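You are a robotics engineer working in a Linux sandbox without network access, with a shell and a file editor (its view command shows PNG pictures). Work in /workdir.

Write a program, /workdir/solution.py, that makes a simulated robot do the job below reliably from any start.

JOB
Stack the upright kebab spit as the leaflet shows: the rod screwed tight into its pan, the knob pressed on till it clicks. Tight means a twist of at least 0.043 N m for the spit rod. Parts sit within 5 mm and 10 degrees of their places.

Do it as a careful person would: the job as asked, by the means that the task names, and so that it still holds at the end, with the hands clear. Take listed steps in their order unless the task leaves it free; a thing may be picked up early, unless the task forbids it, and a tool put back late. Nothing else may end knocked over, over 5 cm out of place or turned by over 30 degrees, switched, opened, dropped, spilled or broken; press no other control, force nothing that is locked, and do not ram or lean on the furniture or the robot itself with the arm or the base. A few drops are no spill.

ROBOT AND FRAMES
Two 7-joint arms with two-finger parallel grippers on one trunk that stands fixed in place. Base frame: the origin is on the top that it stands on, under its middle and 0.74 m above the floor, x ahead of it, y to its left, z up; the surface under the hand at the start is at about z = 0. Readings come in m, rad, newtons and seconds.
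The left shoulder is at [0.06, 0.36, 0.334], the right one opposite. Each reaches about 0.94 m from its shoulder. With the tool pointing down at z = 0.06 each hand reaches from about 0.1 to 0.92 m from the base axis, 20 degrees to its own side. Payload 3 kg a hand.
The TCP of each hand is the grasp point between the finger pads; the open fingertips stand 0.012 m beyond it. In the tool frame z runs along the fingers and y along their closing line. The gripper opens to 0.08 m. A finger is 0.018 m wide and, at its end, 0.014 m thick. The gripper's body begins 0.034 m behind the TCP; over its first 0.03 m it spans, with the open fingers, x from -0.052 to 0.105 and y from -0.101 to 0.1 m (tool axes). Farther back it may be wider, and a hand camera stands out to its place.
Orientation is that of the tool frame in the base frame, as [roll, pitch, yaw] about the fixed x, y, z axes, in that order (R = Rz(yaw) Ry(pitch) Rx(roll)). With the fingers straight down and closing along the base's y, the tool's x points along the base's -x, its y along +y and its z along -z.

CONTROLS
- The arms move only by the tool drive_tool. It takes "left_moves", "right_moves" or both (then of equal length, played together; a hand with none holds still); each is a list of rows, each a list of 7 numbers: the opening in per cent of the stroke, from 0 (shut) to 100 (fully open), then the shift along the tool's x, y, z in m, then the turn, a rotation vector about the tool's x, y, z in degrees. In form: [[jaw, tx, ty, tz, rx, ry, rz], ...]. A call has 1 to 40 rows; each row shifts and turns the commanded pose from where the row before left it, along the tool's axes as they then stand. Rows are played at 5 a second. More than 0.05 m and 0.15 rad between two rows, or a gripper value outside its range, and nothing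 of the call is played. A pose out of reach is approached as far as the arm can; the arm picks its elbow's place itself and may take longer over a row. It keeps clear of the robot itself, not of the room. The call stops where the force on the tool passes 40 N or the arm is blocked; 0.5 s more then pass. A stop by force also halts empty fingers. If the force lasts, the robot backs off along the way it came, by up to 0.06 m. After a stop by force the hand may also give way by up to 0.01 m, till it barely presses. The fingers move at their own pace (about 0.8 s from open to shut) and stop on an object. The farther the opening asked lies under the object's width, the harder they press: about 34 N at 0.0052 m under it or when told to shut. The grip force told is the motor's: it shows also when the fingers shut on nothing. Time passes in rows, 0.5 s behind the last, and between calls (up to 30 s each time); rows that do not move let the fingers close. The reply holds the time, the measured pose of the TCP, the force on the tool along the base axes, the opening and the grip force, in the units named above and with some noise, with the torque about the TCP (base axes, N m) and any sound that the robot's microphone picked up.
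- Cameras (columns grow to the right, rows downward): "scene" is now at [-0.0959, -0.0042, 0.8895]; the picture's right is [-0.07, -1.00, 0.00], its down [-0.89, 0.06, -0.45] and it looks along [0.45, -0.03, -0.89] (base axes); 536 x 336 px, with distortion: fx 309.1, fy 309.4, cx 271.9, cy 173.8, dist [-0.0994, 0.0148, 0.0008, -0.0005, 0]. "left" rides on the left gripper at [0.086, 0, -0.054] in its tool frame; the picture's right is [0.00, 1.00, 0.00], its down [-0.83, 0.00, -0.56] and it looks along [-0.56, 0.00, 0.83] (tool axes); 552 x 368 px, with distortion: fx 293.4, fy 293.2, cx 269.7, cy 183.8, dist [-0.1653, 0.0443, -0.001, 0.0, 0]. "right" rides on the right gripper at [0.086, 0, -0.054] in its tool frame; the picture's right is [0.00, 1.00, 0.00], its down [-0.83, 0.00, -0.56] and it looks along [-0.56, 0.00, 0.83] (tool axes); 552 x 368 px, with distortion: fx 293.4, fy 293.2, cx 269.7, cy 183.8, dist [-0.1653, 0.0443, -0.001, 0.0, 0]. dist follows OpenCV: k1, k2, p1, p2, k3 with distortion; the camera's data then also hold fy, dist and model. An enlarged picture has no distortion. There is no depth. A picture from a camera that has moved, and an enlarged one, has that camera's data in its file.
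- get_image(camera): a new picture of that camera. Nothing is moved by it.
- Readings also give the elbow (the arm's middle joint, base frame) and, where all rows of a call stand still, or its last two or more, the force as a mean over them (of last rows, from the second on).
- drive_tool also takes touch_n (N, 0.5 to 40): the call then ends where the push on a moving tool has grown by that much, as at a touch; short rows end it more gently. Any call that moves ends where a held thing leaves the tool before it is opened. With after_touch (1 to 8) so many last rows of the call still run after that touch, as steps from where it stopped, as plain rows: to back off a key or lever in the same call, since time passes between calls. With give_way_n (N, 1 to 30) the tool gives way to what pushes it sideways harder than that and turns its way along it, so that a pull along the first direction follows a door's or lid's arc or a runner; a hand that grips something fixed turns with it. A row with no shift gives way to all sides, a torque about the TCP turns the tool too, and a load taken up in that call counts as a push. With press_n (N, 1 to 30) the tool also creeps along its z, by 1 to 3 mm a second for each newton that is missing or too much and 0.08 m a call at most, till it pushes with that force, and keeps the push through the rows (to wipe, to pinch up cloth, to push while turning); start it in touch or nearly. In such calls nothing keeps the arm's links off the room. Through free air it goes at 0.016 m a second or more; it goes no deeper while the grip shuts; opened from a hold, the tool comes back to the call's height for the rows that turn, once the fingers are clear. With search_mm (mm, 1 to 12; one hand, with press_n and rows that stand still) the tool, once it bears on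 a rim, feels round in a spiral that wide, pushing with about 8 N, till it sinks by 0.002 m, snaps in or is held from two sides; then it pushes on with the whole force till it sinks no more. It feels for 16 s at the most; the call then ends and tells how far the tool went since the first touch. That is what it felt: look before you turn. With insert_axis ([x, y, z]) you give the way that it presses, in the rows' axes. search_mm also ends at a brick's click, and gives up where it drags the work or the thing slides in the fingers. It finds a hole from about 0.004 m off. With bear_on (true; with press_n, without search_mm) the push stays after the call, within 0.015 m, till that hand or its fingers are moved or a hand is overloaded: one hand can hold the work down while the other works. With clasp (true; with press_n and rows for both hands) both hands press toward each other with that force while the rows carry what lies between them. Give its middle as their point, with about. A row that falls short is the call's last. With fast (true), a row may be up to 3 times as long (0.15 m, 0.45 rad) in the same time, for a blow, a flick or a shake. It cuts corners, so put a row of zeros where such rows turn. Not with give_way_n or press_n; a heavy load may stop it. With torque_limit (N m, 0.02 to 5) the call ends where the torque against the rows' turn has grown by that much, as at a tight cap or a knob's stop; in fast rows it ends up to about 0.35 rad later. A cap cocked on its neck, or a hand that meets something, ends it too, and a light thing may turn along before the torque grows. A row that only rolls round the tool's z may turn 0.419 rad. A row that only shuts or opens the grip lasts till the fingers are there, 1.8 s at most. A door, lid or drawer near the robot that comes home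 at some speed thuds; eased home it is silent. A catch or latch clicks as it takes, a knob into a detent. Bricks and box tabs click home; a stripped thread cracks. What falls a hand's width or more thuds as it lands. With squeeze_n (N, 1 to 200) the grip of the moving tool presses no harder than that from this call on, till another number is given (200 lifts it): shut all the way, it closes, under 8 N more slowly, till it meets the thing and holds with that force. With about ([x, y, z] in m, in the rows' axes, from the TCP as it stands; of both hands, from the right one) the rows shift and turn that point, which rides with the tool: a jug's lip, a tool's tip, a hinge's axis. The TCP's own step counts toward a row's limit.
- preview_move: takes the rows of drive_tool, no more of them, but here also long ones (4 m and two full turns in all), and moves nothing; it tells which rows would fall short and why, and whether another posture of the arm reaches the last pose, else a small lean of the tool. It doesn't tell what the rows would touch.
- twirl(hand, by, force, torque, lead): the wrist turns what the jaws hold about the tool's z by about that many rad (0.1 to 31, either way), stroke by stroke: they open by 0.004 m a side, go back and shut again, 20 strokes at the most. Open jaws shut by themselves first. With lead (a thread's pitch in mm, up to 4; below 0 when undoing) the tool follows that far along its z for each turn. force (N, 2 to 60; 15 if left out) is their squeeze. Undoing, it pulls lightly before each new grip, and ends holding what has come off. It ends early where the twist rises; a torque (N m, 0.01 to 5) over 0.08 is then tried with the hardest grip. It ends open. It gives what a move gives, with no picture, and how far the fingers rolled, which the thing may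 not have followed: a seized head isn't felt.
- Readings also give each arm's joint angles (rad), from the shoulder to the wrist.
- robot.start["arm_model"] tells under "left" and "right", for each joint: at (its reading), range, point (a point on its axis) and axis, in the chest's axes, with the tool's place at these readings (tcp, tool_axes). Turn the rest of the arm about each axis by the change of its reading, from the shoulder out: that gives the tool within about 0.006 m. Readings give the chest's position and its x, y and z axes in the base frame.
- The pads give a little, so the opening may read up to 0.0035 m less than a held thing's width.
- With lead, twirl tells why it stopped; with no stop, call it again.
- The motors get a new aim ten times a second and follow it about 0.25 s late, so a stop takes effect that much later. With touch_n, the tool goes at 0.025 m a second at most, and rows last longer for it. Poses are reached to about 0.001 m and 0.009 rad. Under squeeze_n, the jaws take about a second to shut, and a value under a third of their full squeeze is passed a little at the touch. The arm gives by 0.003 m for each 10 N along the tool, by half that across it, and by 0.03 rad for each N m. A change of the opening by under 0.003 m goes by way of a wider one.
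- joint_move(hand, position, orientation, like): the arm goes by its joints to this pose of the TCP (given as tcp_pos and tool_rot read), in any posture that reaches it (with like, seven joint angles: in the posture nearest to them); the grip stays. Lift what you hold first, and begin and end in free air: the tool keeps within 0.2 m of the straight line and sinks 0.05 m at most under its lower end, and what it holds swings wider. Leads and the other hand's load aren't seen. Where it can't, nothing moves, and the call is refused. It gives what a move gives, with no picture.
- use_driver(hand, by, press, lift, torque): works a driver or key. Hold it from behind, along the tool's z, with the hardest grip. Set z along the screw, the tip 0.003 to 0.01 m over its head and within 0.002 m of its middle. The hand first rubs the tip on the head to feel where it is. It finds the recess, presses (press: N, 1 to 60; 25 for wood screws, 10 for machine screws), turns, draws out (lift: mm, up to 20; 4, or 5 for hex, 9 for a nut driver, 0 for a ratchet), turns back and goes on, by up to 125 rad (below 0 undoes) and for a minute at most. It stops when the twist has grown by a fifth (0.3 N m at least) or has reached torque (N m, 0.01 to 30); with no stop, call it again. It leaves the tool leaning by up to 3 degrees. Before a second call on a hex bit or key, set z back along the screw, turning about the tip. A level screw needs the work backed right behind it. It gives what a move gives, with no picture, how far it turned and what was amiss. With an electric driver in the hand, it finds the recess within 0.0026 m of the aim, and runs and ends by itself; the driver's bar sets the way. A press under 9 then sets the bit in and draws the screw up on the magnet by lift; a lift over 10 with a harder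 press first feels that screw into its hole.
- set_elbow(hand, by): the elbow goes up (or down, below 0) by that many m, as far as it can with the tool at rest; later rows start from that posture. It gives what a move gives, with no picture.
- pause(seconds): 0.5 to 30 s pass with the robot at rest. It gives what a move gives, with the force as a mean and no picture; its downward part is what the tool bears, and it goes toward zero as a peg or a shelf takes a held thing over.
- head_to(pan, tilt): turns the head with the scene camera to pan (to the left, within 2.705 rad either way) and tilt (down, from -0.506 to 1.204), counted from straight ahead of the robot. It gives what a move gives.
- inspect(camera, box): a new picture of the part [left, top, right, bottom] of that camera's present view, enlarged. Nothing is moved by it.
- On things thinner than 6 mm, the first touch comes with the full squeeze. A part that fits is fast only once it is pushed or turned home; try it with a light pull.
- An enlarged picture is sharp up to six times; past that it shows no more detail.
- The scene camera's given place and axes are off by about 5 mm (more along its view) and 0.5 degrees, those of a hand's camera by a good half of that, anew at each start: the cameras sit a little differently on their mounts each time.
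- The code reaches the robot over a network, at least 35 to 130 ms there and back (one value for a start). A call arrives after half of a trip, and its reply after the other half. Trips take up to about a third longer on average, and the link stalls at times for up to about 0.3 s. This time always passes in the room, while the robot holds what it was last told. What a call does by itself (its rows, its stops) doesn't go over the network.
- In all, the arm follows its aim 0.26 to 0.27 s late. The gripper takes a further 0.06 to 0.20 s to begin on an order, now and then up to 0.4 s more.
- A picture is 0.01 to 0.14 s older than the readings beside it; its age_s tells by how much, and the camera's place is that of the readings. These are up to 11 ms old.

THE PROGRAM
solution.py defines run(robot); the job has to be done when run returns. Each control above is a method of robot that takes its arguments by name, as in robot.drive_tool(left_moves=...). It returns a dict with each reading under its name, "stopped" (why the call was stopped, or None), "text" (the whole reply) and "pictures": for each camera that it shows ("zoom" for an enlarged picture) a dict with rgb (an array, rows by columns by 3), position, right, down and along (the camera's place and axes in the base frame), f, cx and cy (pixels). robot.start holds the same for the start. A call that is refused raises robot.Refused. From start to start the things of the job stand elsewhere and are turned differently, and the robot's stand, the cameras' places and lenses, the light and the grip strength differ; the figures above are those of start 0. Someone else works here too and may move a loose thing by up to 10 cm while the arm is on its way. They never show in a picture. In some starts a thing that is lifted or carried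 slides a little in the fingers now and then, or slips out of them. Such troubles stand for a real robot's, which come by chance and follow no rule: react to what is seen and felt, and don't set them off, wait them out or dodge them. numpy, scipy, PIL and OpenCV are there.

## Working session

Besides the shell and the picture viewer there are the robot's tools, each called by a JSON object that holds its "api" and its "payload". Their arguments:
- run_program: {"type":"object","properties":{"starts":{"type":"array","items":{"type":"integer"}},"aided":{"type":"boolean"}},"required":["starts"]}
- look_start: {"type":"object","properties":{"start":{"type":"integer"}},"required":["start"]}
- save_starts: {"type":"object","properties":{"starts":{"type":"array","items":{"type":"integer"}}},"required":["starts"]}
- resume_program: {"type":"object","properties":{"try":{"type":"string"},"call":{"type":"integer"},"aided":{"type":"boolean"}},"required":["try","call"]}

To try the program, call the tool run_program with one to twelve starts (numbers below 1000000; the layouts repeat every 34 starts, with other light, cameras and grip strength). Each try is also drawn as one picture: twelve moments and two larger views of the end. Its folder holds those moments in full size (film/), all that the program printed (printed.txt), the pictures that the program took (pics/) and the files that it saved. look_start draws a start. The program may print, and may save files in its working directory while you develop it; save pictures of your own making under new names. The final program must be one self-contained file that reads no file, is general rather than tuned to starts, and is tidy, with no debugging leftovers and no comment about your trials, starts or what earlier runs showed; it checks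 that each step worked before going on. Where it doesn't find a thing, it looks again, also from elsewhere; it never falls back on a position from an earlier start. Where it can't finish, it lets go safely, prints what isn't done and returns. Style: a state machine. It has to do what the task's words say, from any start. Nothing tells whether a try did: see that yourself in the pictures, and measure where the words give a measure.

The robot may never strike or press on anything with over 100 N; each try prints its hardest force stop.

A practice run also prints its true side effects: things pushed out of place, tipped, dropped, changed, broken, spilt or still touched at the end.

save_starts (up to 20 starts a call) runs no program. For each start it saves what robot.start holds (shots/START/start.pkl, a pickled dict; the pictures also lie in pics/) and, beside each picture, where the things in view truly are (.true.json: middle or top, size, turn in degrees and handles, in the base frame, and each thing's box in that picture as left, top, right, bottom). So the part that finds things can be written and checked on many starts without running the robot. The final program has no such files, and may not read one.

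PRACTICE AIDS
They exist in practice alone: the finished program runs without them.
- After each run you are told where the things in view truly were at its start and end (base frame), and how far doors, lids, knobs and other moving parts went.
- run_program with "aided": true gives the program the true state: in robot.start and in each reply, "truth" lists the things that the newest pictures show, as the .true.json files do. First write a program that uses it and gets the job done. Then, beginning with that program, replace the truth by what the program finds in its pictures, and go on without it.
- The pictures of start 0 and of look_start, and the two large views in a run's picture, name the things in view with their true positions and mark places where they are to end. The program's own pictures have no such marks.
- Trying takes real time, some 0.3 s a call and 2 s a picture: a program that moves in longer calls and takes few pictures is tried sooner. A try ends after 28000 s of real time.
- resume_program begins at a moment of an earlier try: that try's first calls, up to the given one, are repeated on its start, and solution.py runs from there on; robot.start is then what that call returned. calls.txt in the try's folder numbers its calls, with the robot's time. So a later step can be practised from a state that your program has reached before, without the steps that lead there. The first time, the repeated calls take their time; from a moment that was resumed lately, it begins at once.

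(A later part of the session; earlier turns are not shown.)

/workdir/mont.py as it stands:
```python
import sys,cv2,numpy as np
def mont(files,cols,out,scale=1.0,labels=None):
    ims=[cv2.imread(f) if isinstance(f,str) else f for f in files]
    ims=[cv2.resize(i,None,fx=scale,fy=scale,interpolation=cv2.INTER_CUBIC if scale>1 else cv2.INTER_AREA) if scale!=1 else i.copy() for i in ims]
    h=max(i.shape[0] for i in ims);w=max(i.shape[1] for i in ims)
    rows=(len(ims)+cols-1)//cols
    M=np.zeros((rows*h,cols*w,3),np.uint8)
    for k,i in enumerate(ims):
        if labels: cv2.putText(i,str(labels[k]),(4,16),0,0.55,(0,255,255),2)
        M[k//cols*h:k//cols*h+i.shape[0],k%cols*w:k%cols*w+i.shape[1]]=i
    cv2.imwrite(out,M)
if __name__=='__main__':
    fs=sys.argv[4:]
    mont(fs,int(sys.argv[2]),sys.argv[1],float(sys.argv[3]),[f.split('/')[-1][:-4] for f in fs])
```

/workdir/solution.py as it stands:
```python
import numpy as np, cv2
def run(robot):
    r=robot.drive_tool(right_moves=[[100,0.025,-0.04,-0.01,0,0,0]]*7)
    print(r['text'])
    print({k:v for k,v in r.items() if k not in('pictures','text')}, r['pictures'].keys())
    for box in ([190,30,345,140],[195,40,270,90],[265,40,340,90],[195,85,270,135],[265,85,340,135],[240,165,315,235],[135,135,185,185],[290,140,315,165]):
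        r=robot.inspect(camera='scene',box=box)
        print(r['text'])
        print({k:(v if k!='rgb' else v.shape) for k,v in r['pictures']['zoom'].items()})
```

```bash
cd /workdir; ls -R runs/004_start0; head -c 1500 runs/004_start0/printed.txt; cat runs/004_start0/calls.txt; python3 mont.py tmp/a.png 2 1.5 runs/004_start0/pics/00[2-5]*zoom.png; python3 mont.py tmp/b.png 2 1.5 runs/004_start0/pics/00[1678]*zoom.png
```

```text
runs/004_start0:
calls.txt
film
film.png
pics
printed.txt
solution.py

runs/004_start0/film:
00_0s.png
01_0s.png
02_0s.png
03_0s.png
04_0s.png
05_0s.png
06_4s.png
07_4s.png
08_4s.png
09_4s.png
10_4s.png
11_4s.png

runs/004_start0/pics:
000_left.json
000_left.png
000_right.json
000_right.png
000_scene.json
000_scene.png
002_zoom.json
002_zoom.png
003_zoom.json
003_zoom.png
004_zoom.json
004_zoom.png
005_zoom.json
005_zoom.png
006_zoom.json
006_zoom.png
007_zoom.json
007_zoom.png
008_zoom.json
008_zoom.png
009_zoom.json
009_zoom.png
clock: 2.8
left_tcp_pos: [0.4602, 0.4275, 0.2944]
left_tool_rot: [3.141, 0.0, -3.142]
left_force: [-0.3, 0.5, 0.0]
left_wrist_torque: [0.02, -0.01, 0.01]
left_width: 0.0801
left_finger_force: 0.1
left_joint angles: [-0.187, -0.386, 0.019, 2.578, 0.009, 0.949, -0.175]
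left_elbow: [0.0196, 0.3507, 0.6593]
right_tcp_pos: [0.4801, -0.3285, 0.3801]
right_tool_rot: [3.141, 0.0, 3.142]
right_force: [0.4, 0.8, -0.5]
right_wrist_torque: [-0.01, 0.01, -0.01]
right_width: 0.08
right_finger_force: 0.0
right_joint angles: [0.175, -0.421, -0.089, 2.379, -0.038, 1.183, 0.108]
right_elbow: [0.0061, -0.3744, 0.6528]
right joints allow a turn about the tool's z of: [2.094, -4.712]
chest position: [-0.0003, 0.0001, 0.334]
chest axes: [[1.0, 0.0, 0.0], [0.0, 1.0, 0.0], [0.0, 0.0, 1.0]]
head pan, tilt: [-0.066, 1.107]
{'stopped': None, 'clock': 2.8, 'left_tcp_pos': [0.4602, 0.4275, 0.2944], 'left_tool_rot': [3.141, 0.0, -3.142], 'left_force': [-0.3, 0.5, 0.0], 'left_wrist_torque': [0.02, -0.01, 0.01], 'left_width': 0.0801, 'left_finger_force': 0.1, 'left_joint angles': [-0.187, -0.386, 0.019, 2.578, 0.009, 0.949, -0.175], 'left_elbow': [0.0196, 0.3507, 0.6593], 'right_tcp_pos': [0.4801, -0.3285, 0.3801], 'right_tool_rot': [3.141, 0.0, 3.142], 'right_force': [0.4, 0.8, -0.5], 'right_wrist_torque': [-0.01, 0.01, -0.01], 'right_width': 0.08, 'right_finger_force': 0.0, 'right_joint angles': [0.175, -0.421, -0.089, 2.379, -0.038, 1.183, 0.108], 'right_elbow': [0.0061, -0.3744, 0.6528], "right joints a1 2.8 s drive_tool
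2 2.9 s inspect
3 2.9 s inspect
4 3.0 s inspect
5 3.1 s inspect
6 3.2 s inspect
7 3.3 s inspect
8 3.4 s inspect
9 3.5 s inspect
```

View /workdir/runs/004_start0/film.png

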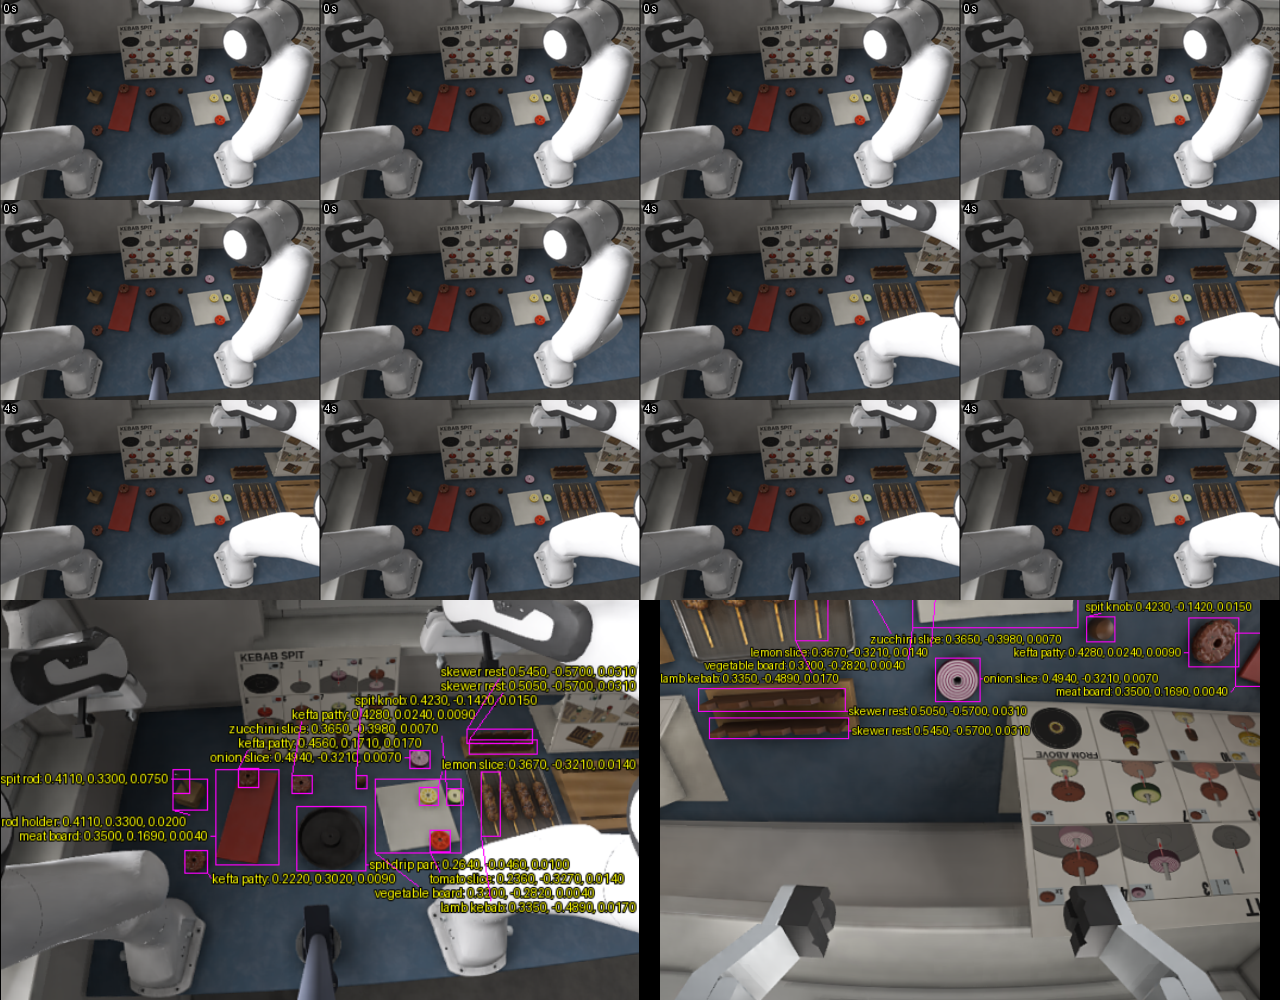

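```bash
cd /workdir; python3 mont.py tmp/a.png 2 1.5 runs/004_start0/pics/00[3-6]*zoom.png; python3 mont.py tmp/b.png 2 1.5 runs/004_start0/pics/00[2789]*zoom.png
```

```text
(no output)
```

View /workdir/tmp/a.png

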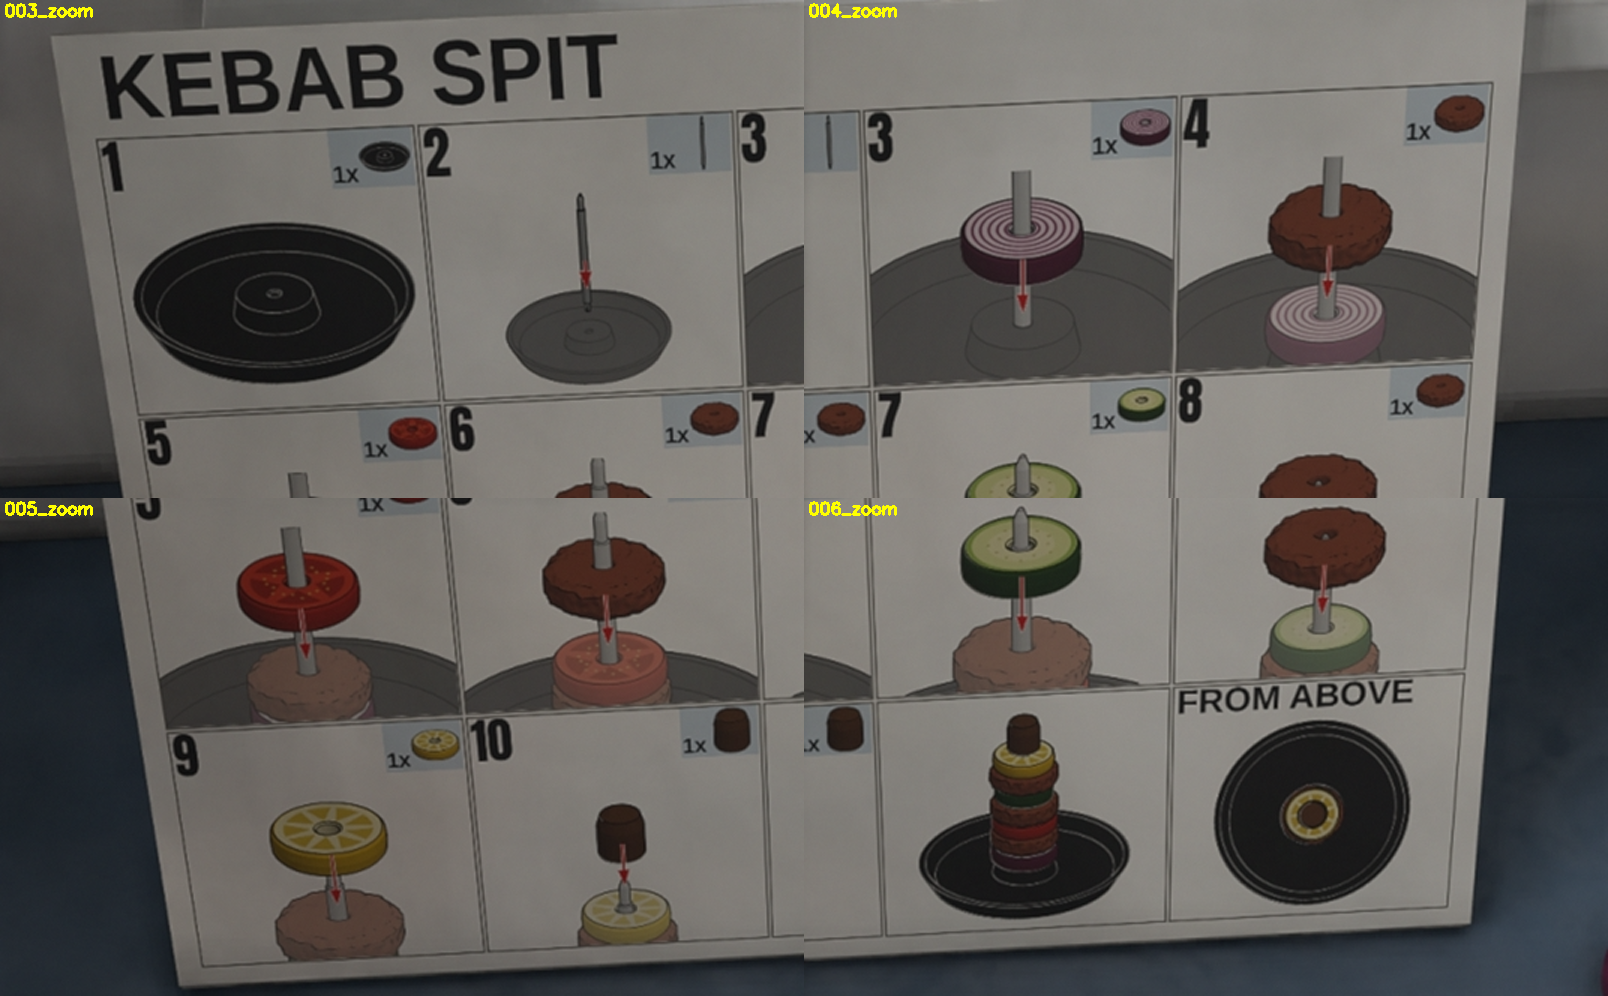

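View /workdir/tmp/b.png

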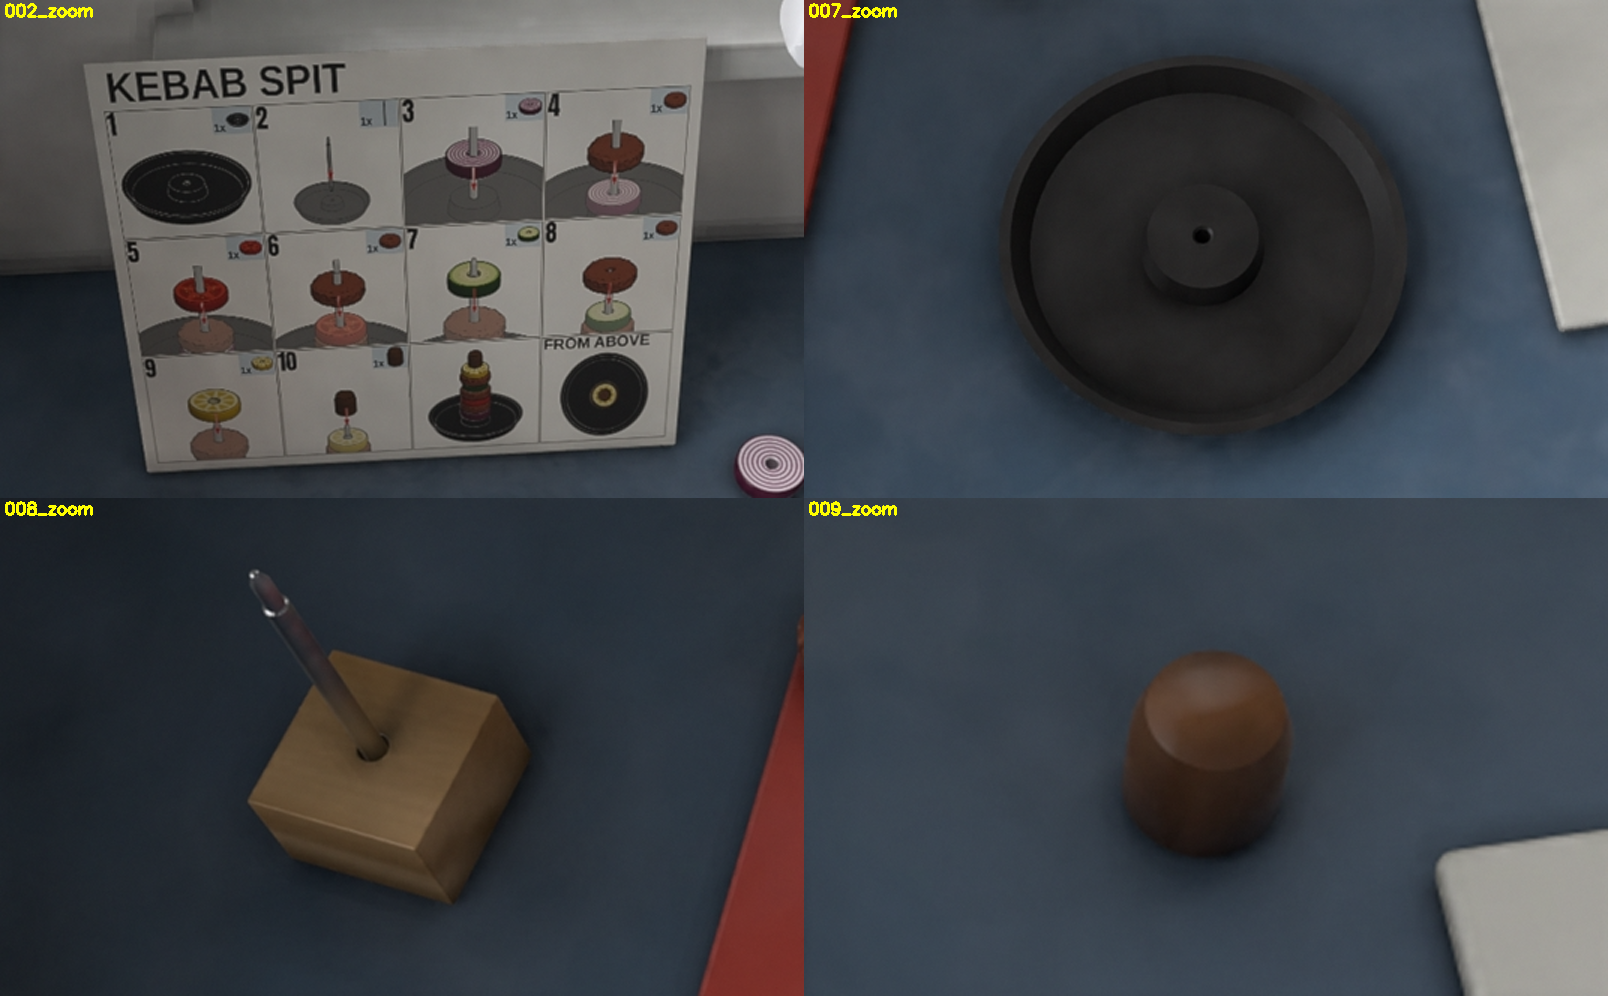

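```bash
cd /workdir
cat > exlib.py <<'E'
import math, pickle
import numpy as np, cv2
from scipy.spatial.transform import Rotation as Rot
np.set_printoptions(precision=4,suppress=True,linewidth=150)
def down(yaw=0.0,lean=0.0):
    """yaw: direction (base) in which the camera looks; lean>0 points the fingers that way too"""
    return Rot.from_euler('z',yaw).as_matrix()@np.diag([-1.,1,-1])@Rot.from_euler('y',-lean).as_matrix()
def project(pic,P):
    d=np.asarray(P,float)-pic['position']
    z=d@pic['along'];x=d@pic['right']/z;y=d@pic['down']/z
    if 'dist' in pic:
        k1,k2,p1,p2,k3=pic['dist'];r=x*x+y*y;g=1+r*(k1+r*(k2+r*k3))
        x,y=x*g+2*p1*x*y+p2*(r+2*x*x),y*g+p1*(r+2*y*y)+2*p2*x*y
    return np.stack([pic['cx']+pic['f']*x,pic['cy']+pic.get('fy',pic['f'])*y],-1)
class Bot:
    def __init__(s,robot):
        s.r=robot;s.last=dict(robot.start);s.jaw={'left':100,'right':100};s.truth={}
        s.cams=dict(robot.start.get('pictures',{}));s.note(robot.start);s.shots=[]
    def note(s,r):
        s.last.update(r)
        if 'truth' in r:
            for t in (r['truth']['things'] if isinstance(r['truth'],dict) else r['truth']):
                s.truth.setdefault(t['name'],[])
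                s.truth[t['name']]=[u for u in s.truth[t['name']] if 'patty' in t['name'] and np.linalg.norm(np.subtract(u['centre'],t['centre']))>0.012]+[t]
        return r
    def call(s,name,**k):
        return s.note(getattr(s.r,name)(**k))
    def pose(s,h):
        return np.array(s.last[h+'_tcp_pos']),Rot.from_euler('xyz',s.last[h+'_tool_rot']).as_matrix()
    def rows(s,h,p,R,step=0.04,turn=0.13):
        p0,R0=s.pose(h);p=np.array(p,float)
        if R is None:R=R0
        w=Rot.from_matrix(R0.T@R).as_rotvec()
        n=max(1,math.ceil(np.linalg.norm(p-p0)/step),math.ceil(np.linalg.norm(w)/turn))
        return [[s.jaw[h],*((R0@Rot.from_rotvec(w*i/n).as_matrix()).T@(p-p0)/n),*np.degrees(w/n)] for i in range(n)]
    def drive(s,h,rows,**k):
        for i in range(0,len(rows),40):
            r=s.call('drive_tool',**{h+'_moves':[[float(v) for v in x] for x in rows[i:i+40]]},**k)
            if r['stopped']:break
        return r
    def move(s,h,p,R=None,step=0.04,fine=False,**k):
        r=s.drive(h,s.rows(h,p,R,step),**k)
        if fine: r=s.drive(h,s.rows(h,p,R,step),**k)
        q,Q=s.pose(h)
        e=np.linalg.norm(q-p)
        if r['stopped'] or e>0.002: print('move',h,np.array(p),'->',q,r['stopped'])
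        return r
    def grip(s,h,v,**k):
        s.jaw[h]=v
        return s.drive(h,[[v,0,0,0,0,0,0]],**k)
    def say(s,h,tag,r=None):
        L=s.last
        extra=[l for l in (r['text'].split('\n') if r else []) if not l.startswith(('left_','right_','chest','head pan','clock','truth')) and 'joints allow' not in l]
        print(tag,'t',L['clock'],'p',L[h+'_tcp_pos'],'rot',L[h+'_tool_rot'],'F',L[h+'_force'],'T',L[h+'_wrist_torque'],'w',L[h+'_width'],'g',L[h+'_finger_force'],r['stopped'] if r else '',extra)
    def view(s,cam):
        pic=dict(s.cams[cam])
        if cam!='scene':
            p,R=s.pose(cam)
            pic.update(position=p+R@[0.086,0,-0.054],right=R@[0,1,0],down=R@[-0.828,0,-0.5606],along=R@[-0.5606,0,0.828])
        return pic
    def zoom(s,cam,P,rad,tag=''):
        v=s.view(cam);u=project(v,P);h=rad*v['f']/((np.array(P)-v['position'])@v['along'])
        H,W=v['rgb'].shape[:2]
        box=[max(0,int(u[0]-h)),max(0,int(u[1]-h)),min(W,int(u[0]+h)+1),min(H,int(u[1]+h)+1)]
        r=s.call('inspect',camera=cam,box=box);pic=r['pictures']['zoom']
        s.shots.append(dict(tag=tag,cam=cam,pic=pic,pose=s.pose(cam) if cam!='scene' else None,truth=r.get('truth'),P=np.array(P)))
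        return pic
    def image(s,cam,tag=''):
        r=s.call('get_image',camera=cam);pic=r['pictures'][cam]
        s.shots.append(dict(tag=tag,cam=cam,pic=pic,pose=s.pose(cam) if cam!='scene' else None,truth=r.get('truth')))
        return pic
    def at(s,name,i=0): return np.array(s.truth[name][i]['centre'])
    def dump(s): pickle.dump(s.shots,open('shots.pkl','wb'))
E
cat > ex1.py <<'E'
def run(robot):
    b=Bot(robot)
    print(type(robot.start['truth']))
    rod=b.at('spit rod');pan=b.at('spit drip pan')
    b.move('right',[0.45,-0.33,0.36],down(0))
    L='left'
    b.move(L,[rod[0],rod[1],0.20],down(0));b.say(L,'over rod')
    b.zoom(L,[rod[0],rod[1],0.13],0.02,'rodtip')
    b.zoom(L,[rod[0],rod[1],0.04],0.03,'rodfoot')
    b.image(L,'rod')
    b.move(L,[rod[0],rod[1],0.16],down(0))
    b.zoom(L,[rod[0],rod[1],0.13],0.02,'rodtip')
    b.move(L,[rod[0],rod[1],0.25],down(0))
    b.move(L,[pan[0],pan[1],0.25],down(-0.8))
    b.move(L,[pan[0],pan[1],0.09],down(-0.8));b.say(L,'over pan')
    b.zoom(L,pan+[0,0,0.01],0.03,'hub')
    b.image(L,'pan')
    p=[t for t in b.truth['kefta patty'] if t['centre'][1]<0.1][0]['centre']
    b.move(L,[p[0],p[1],0.12],down(-0.8))
    b.zoom(L,p,0.04,'patty')
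    b.move(L,[0.35,0.25,0.3],down(-0.5))
    R='right'
    for n in ['onion slice','lemon slice','zucchini slice','tomato slice','spit knob']:
        p=b.at(n)
        b.move(R,[p[0],p[1],0.12],down(0.3))
        b.zoom(R,p,0.04,n)
    b.move(R,[0.33,-0.12,0.25],down(1.0,0.6))
    b.move(L,[0.33,0.15,0.25],down(-1.2,0.0))
    b.image(R,'hand')
    b.move(L,[0.33,0.15,0.2],down(0,0.0))
    b.image(R,'hand')
    b.dump()
E
cat exlib.py ex1.py > solution.py
```

```text
(no output)
```

{"api": "run_program", "payload": {"starts": [0], "aided": true}}

```text
start 0: the program ran to its end; ended at 34 s after 30 calls; force stops 0; side effects: none; picture: runs/005_start0/film.png
truly, at the start (base frame, m): spit drip pan middle [0.264, -0.046, 0.01], turned 101.0 degrees; onion slice middle [0.494, -0.321, 0.007], turned -35.0 degrees; kefta patty middle [0.222, 0.302, 0.009], turned 115.0 degrees; tomato slice middle [0.236, -0.327, 0.014], turned -103.0 degrees; kefta patty middle [0.456, 0.171, 0.017], turned -129.0 degrees; zucchini slice middle [0.365, -0.398, 0.007], turned 1.0 degrees; kefta patty middle [0.428, 0.024, 0.009], turned 38.0 degrees; lemon slice middle [0.367, -0.321, 0.014], turned -180.0 degrees; spit rod middle [0.411, 0.33, 0.075], turned -111.0 degrees; spit knob middle [0.423, -0.142, 0.015], turned -31.0 degrees; leaflet middle [0.619, -0.04, 0.133], turned -90.0 degrees; rod holder middle [0.411, 0.33, 0.02], turned -111.0 degrees; meat board middle [0.35, 0.169, 0.004], turned -102.0 degrees
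truly, at the end (base frame, m): spit drip pan middle [0.264, -0.046, 0.01], turned 101.0 degrees; onion slice middle [0.494, -0.321, 0.007], turned -35.0 degrees; kefta patty middle [0.222, 0.302, 0.009], turned 115.0 degrees; tomato slice middle [0.236, -0.327, 0.014], turned -103.0 degrees; kefta patty middle [0.456, 0.171, 0.017], turned -129.0 degrees; zucchini slice middle [0.365, -0.398, 0.007], turned 1.0 degrees; kefta patty middle [0.428, 0.024, 0.009], turned 38.0 degrees; lemon slice middle [0.367, -0.321, 0.014], turned -180.0 degrees; spit rod middle [0.411, 0.33, 0.075], turned -111.0 degrees; spit knob middle [0.423, -0.142, 0.015], turned -31.0 degrees; meat board middle [0.35, 0.169, 0.004], turned -102.0 degrees; rod holder middle [0.411, 0.33, 0.02], turned -111.0 degrees; vegetable board middle [0.32, -0.282, 0.004], turned -85.0 degrees; leaflet middle [0.619, -0.04, 0.133], turned -90.0 degrees; lamb kebab middle [0.335, -0.489, 0.017], turned -2.0 degrees
<class 'list'>
move right [ 0.45 -0.33  0.36] -> [ 0.4522 -0.33    0.3608] None
over rod t 4.6 p [0.4114, 0.3312, 0.199] rot [3.14, 0.0, -3.14] F [-0.3, -0.5, 0.7] T [0.01, -0.01, -0.02] w 0.0801 g 0.1  []
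move left [0.411 0.33  0.16 ] -> [0.4119 0.3298 0.1618] None
move left [ 0.264 -0.046  0.25 ] -> [ 0.2653 -0.0465  0.2525] None
move left [ 0.264 -0.046  0.09 ] -> [ 0.2631 -0.0474  0.0884] None
over pan t 11.6 p [0.2631, -0.0474, 0.0884] rot [-3.138, 0.002, 2.342] F [-0.1, -0.4, 0.0] T [-0.01, 0.0, -0.03] w 0.0801 g 0.0  []
move left [0.35 0.25 0.3 ] -> [0.3471 0.2501 0.2982] None
move right [ 0.365 -0.398  0.12 ] -> [ 0.3644 -0.3988  0.1182] None
move right [ 0.236 -0.327  0.12 ] -> [ 0.3211 -0.3743  0.1189] None
move right [ 0.33 -0.12  0.25] -> [ 0.331  -0.1202  0.2524] None
move left [0.33 0.15 0.25] -> [0.3317 0.1497 0.2532] None
```

```bash
cd /workdir; ls runs/005_start0 runs/005_start0/pics; python3 mont.py tmp/a.png 3 1 $(ls runs/005_start0/pics/*.png | grep -v 000_)
```

```text
runs/005_start0:
calls.txt
film
film.png
pics
printed.txt
shots.pkl
solution.py

runs/005_start0/pics:
000_left.json
000_left.png
000_right.json
000_right.png
000_scene.json
000_scene.png
003_zoom.json
003_zoom.png
004_zoom.json
004_zoom.png
005_left.json
005_left.png
008_zoom.json
008_zoom.png
013_zoom.json
013_zoom.png
014_left.json
014_left.png
016_zoom.json
016_zoom.png
020_zoom.json
020_zoom.png
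022_zoom.json
022_zoom.png
024_zoom.json
024_zoom.png
027_zoom.json
027_zoom.png
029_zoom.json
029_zoom.png
033_right.json
033_right.png
035_right.json
035_right.png
```

View /workdir/tmp/a.png

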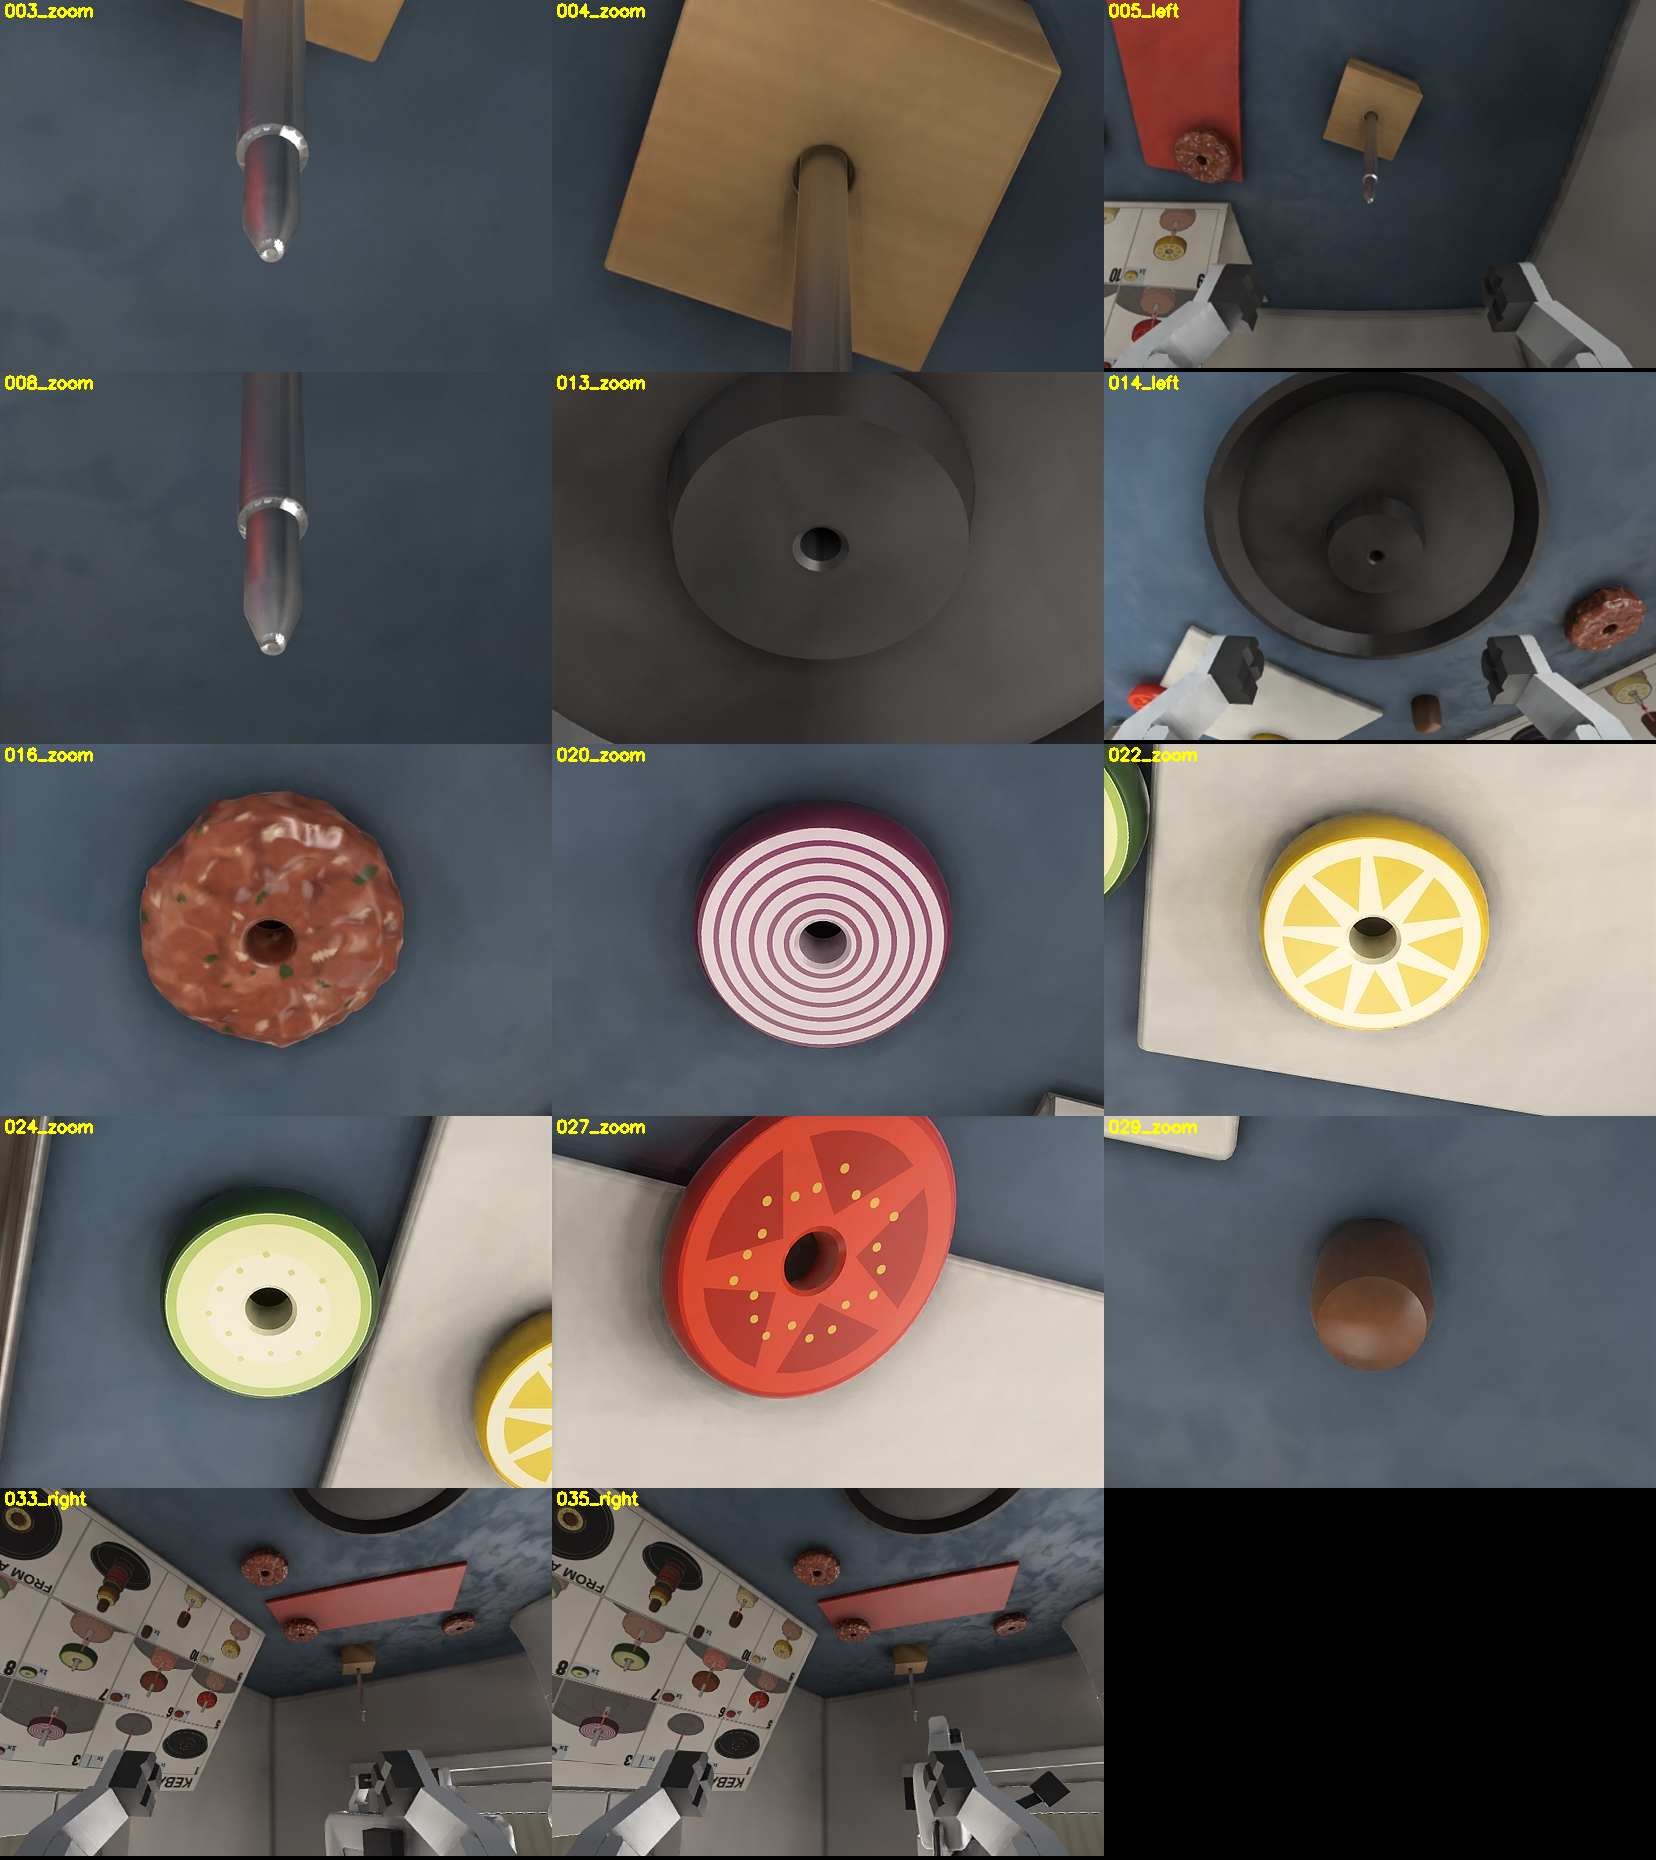

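```bash
cd /workdir; cat > t1.py <<'E'
from exlib import *
import json
from mont import mont
ims=[]
for i in [0,5,7,9,12,16]:
    d=pickle.load(open(f'shots/{i}/start.pkl','rb'));pic=d['pictures']['scene']
    xs=np.arange(0.95,-0.25,-0.0025);ys=np.arange(0.85,-0.85,-0.0025)
    P=np.stack([*np.meshgrid(xs,ys,indexing='ij'),np.zeros((len(xs),len(ys)))],-1)
    u=project(pic,P).astype(np.float32)
    o=cv2.remap(pic['rgb'],u[...,0],u[...,1],cv2.INTER_CUBIC)[...,::-1]
    o=(255*(o/255)**0.7).astype(np.uint8).copy()
    for v in np.arange(-0.8,0.81,0.1):
        c=int(round((0.85-v)/0.0025));cv2.line(o,(c,0),(c,8),(0,255,255));cv2.putText(o,f'{v:.1f}',(c-12,34),0,0.35,(0,255,255))
        for w in np.arange(-0.2,0.91,0.1):
            cv2.circle(o,(c,int(round((0.95-w)/0.0025))),1,(0,255,255))
    for w in np.arange(-0.2,0.81,0.1):cv2.putText(o,f'{w:.1f}',(0,int(round((0.95-w)/0.0025))+3),0,0.35,(0,255,255))
    ims.append(o)
mont(ims,2,'tmp/a.png',1,[0,5,7,9,12,16])
for i in range(20):
    T={}
    for c in ['scene','left','right']:
        for t in json.load(open(f'shots/{i}/pics/000_{c}.true.json'))['things']: T[t['name']+(str(t['centre']) if 'patty' in t['name'] else '')]=t
    d=pickle.load(open(f'shots/{i}/start.pkl','rb'))
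    s=''
    for n,t in T.items():
        c=np.array(t['centre']);l=np.hypot(c[0]-.06,c[1]-.36);r=np.hypot(c[0]-.06,c[1]+.36)
        if min(l,r)<0.31 and 'board' not in n and 'holder' not in n: s+=f" {n[:9]}:{l:.2f}/{r:.2f}"
    print(i,T['leaflet']['centre'],T['leaflet']['yaw'],T['spit drip pan']['foot_top_z'],T['spit drip pan']['size'],T['spit rod']['tilt'],np.round(d['pictures']['scene']['position'],2),d['pictures']['scene']['f'],d['pictures']['left']['f'],d['pictures']['right']['f'],d['pictures']['left']['rgb'].shape,s)
E
python3 t1.py
```

```text
0 [0.619, -0.04, 0.133] -90.0 [0.0, 0.02] [0.175, 0.175, 0.02] 0 [-0.1  -0.    0.89] 309.1 293.4 293.4 (368, 552, 3)  kefta pat:0.17/0.68 tomato sl:0.71/0.18 zucchini :0.82/0.31 lemon sli:0.75/0.31
1 [0.619, -0.04, 0.133] -90.0 [0.0, 0.02] [0.175, 0.175, 0.02] 0 [-0.1   0.    0.89] 249.6 293.4 293.4 (368, 552, 3)  kefta pat:0.30/0.53 kefta pat:0.24/0.49
2 [0.619, 0.06, 0.133] -90.0 [0.0, 0.02] [0.175, 0.175, 0.02] 0 [-0.1   0.01  0.89] 314.4 293.4 293.4 (368, 552, 3)  onion sli:0.62/0.29 kefta pat:0.19/0.66 kefta pat:0.23/0.80 zucchini :0.50/0.23 kefta pat:0.28/0.46
3 [0.623, -0.01, 0.133] -89.0 [0.0, 0.02] [0.175, 0.175, 0.02] 0 [-0.09  0.01  0.89] 283.2 293.4 293.4 (368, 552, 3)  tomato sl:0.52/0.29 zucchini :0.74/0.21 spit rod:0.23/0.78 spit knob:0.62/0.19
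4 [0.619, 0.01, 0.133] -90.0 [0.0, 0.02] [0.175, 0.175, 0.02] 0 [-0.1  -0.    0.89] 306.1 293.4 293.4 (368, 552, 3)  tomato sl:0.54/0.31 kefta pat:0.28/0.48 zucchini :0.56/0.18 lemon sli:0.76/0.26 spit rod:0.22/0.75
5 [0.572, 0.035, 0.133] -91.0 [0.0, 0.02] [0.175, 0.175, 0.02] 0 [-0.1  -0.    0.89] 247.2 293.4 293.4 (368, 552, 3)  onion sli:0.58/0.14 kefta pat:0.31/0.43 tomato sl:0.55/0.19 kefta pat:0.22/0.58 zucchini :0.70/0.26 spit rod:0.24/0.75
6 [0.619, 0.06, 0.133] -90.0 [0.0, 0.02] [0.175, 0.175, 0.02] 0 [-0.1   0.01  0.89] 311.2 293.4 293.4 (368, 552, 3)  kefta pat:0.24/0.58 zucchini :0.53/0.21 kefta pat:0.17/0.71 spit rod:0.26/0.83
7 [0.622, -0.068, 0.133] -91.0 [0.0, 0.02] [0.175, 0.175, 0.02] 0 [-0.1   0.01  0.89] 260.8 293.4 293.4 (368, 552, 3)  tomato sl:0.63/0.23 zucchini :0.71/0.14 kefta pat:0.28/0.50 lemon sli:0.76/0.24 spit rod:0.25/0.74
8 [0.624, -0.003, 0.133] -90.0 [0.0, 0.02] [0.175, 0.175, 0.02] 0 [-0.1  -0.    0.89] 318.9 293.4 293.4 (368, 552, 3)  onion sli:0.56/0.20 kefta pat:0.20/0.59 tomato sl:0.73/0.24 kefta pat:0.24/0.83 spit rod:0.23/0.68
9 [0.625, 0.16, 0.133] -91.0 [0.0, 0.02] [0.175, 0.175, 0.02] 0 [-0.1   0.03  0.89] 274.0 293.4 293.4 (368, 552, 3)  kefta pat:0.25/0.73 lemon sli:0.48/0.27
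10 [0.619, -0.04, 0.133] -90.0 [0.0, 0.02] [0.175, 0.175, 0.02] 0 [-0.1  -0.    0.89] 259.0 293.4 293.4 (368, 552, 3)  onion sli:0.56/0.18 kefta pat:0.23/0.53 tomato sl:0.67/0.28 zucchini :0.80/0.21 spit rod:0.19/0.71
11 [0.624, 0.043, 0.133] -90.0 [0.0, 0.02] [0.175, 0.175, 0.02] 0 [-0.1   0.    0.89] 270.8 293.4 293.4 (368, 552, 3)  kefta pat:0.24/0.81 tomato sl:0.54/0.19 kefta pat:0.29/0.48
12 [0.623, 0.09, 0.133] -90.0 [0.0, 0.02] [0.175, 0.175, 0.02] 0 [-0.1   0.    0.89] 261.2 293.4 293.4 (368, 552, 3)  kefta pat:0.26/0.46 tomato sl:0.68/0.20 spit rod:0.20/0.77 spit knob:0.26/0.54
13 [0.619, -0.04, 0.133] -90.0 [0.0, 0.02] [0.175, 0.175, 0.02] 0 [-0.1  -0.01  0.89] 253.2 293.4 293.4 (368, 552, 3)  onion sli:0.66/0.30 tomato sl:0.59/0.16 kefta pat:0.23/0.53
14 [0.622, -0.031, 0.133] -90.0 [0.0, 0.02] [0.175, 0.175, 0.02] 0 [-0.1  -0.    0.89] 314.1 293.4 293.4 (368, 552, 3)  kefta pat:0.24/0.50 tomato sl:0.64/0.26 spit rod:0.29/0.75
15 [0.619, 0.06, 0.133] -90.0 [0.0, 0.02] [0.175, 0.175, 0.02] 0 [-0.1   0.01  0.89] 282.3 293.4 293.4 (368, 552, 3)  kefta pat:0.19/0.54 zucchini :0.58/0.17 lemon sli:0.45/0.28 spit rod:0.24/0.81
16 [0.619, 0.01, 0.133] -90.0 [0.0, 0.02] [0.175, 0.175, 0.02] 0 [-0.09  0.    0.9 ] 249.2 293.4 293.4 (368, 552, 3)  onion sli:0.78/0.31 kefta pat:0.24/0.79
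17 [0.619, -0.04, 0.133] -90.0 [0.0, 0.02] [0.175, 0.175, 0.02] 0 [-0.1  -0.01  0.89] 267.8 293.4 293.4 (368, 552, 3)  onion sli:0.55/0.30 kefta pat:0.22/0.59 tomato sl:0.77/0.28 lemon sli:0.66/0.14 spit rod:0.29/0.73 spit knob:0.50/0.24
18 [0.619, -0.04, 0.133] -90.0 [0.0, 0.02] [0.175, 0.175, 0.02] 0 [-0.1  -0.01  0.89] 310.3 293.4 293.4 (368, 552, 3)  tomato sl:0.47/0.25 zucchini :0.71/0.19 kefta pat:0.17/0.58 spit rod:0.30/0.74
19 [0.625, -0.062, 0.133] -89.0 [0.0, 0.02] [0.175, 0.175, 0.02] 0 [-0.09 -0.    0.89] 323.2 293.4 293.4 (368, 552, 3)  onion sli:0.71/0.26 tomato sl:0.59/0.26 kefta pat:0.29/0.52 kefta pat:0.18/0.59 spit rod:0.25/0.71
```

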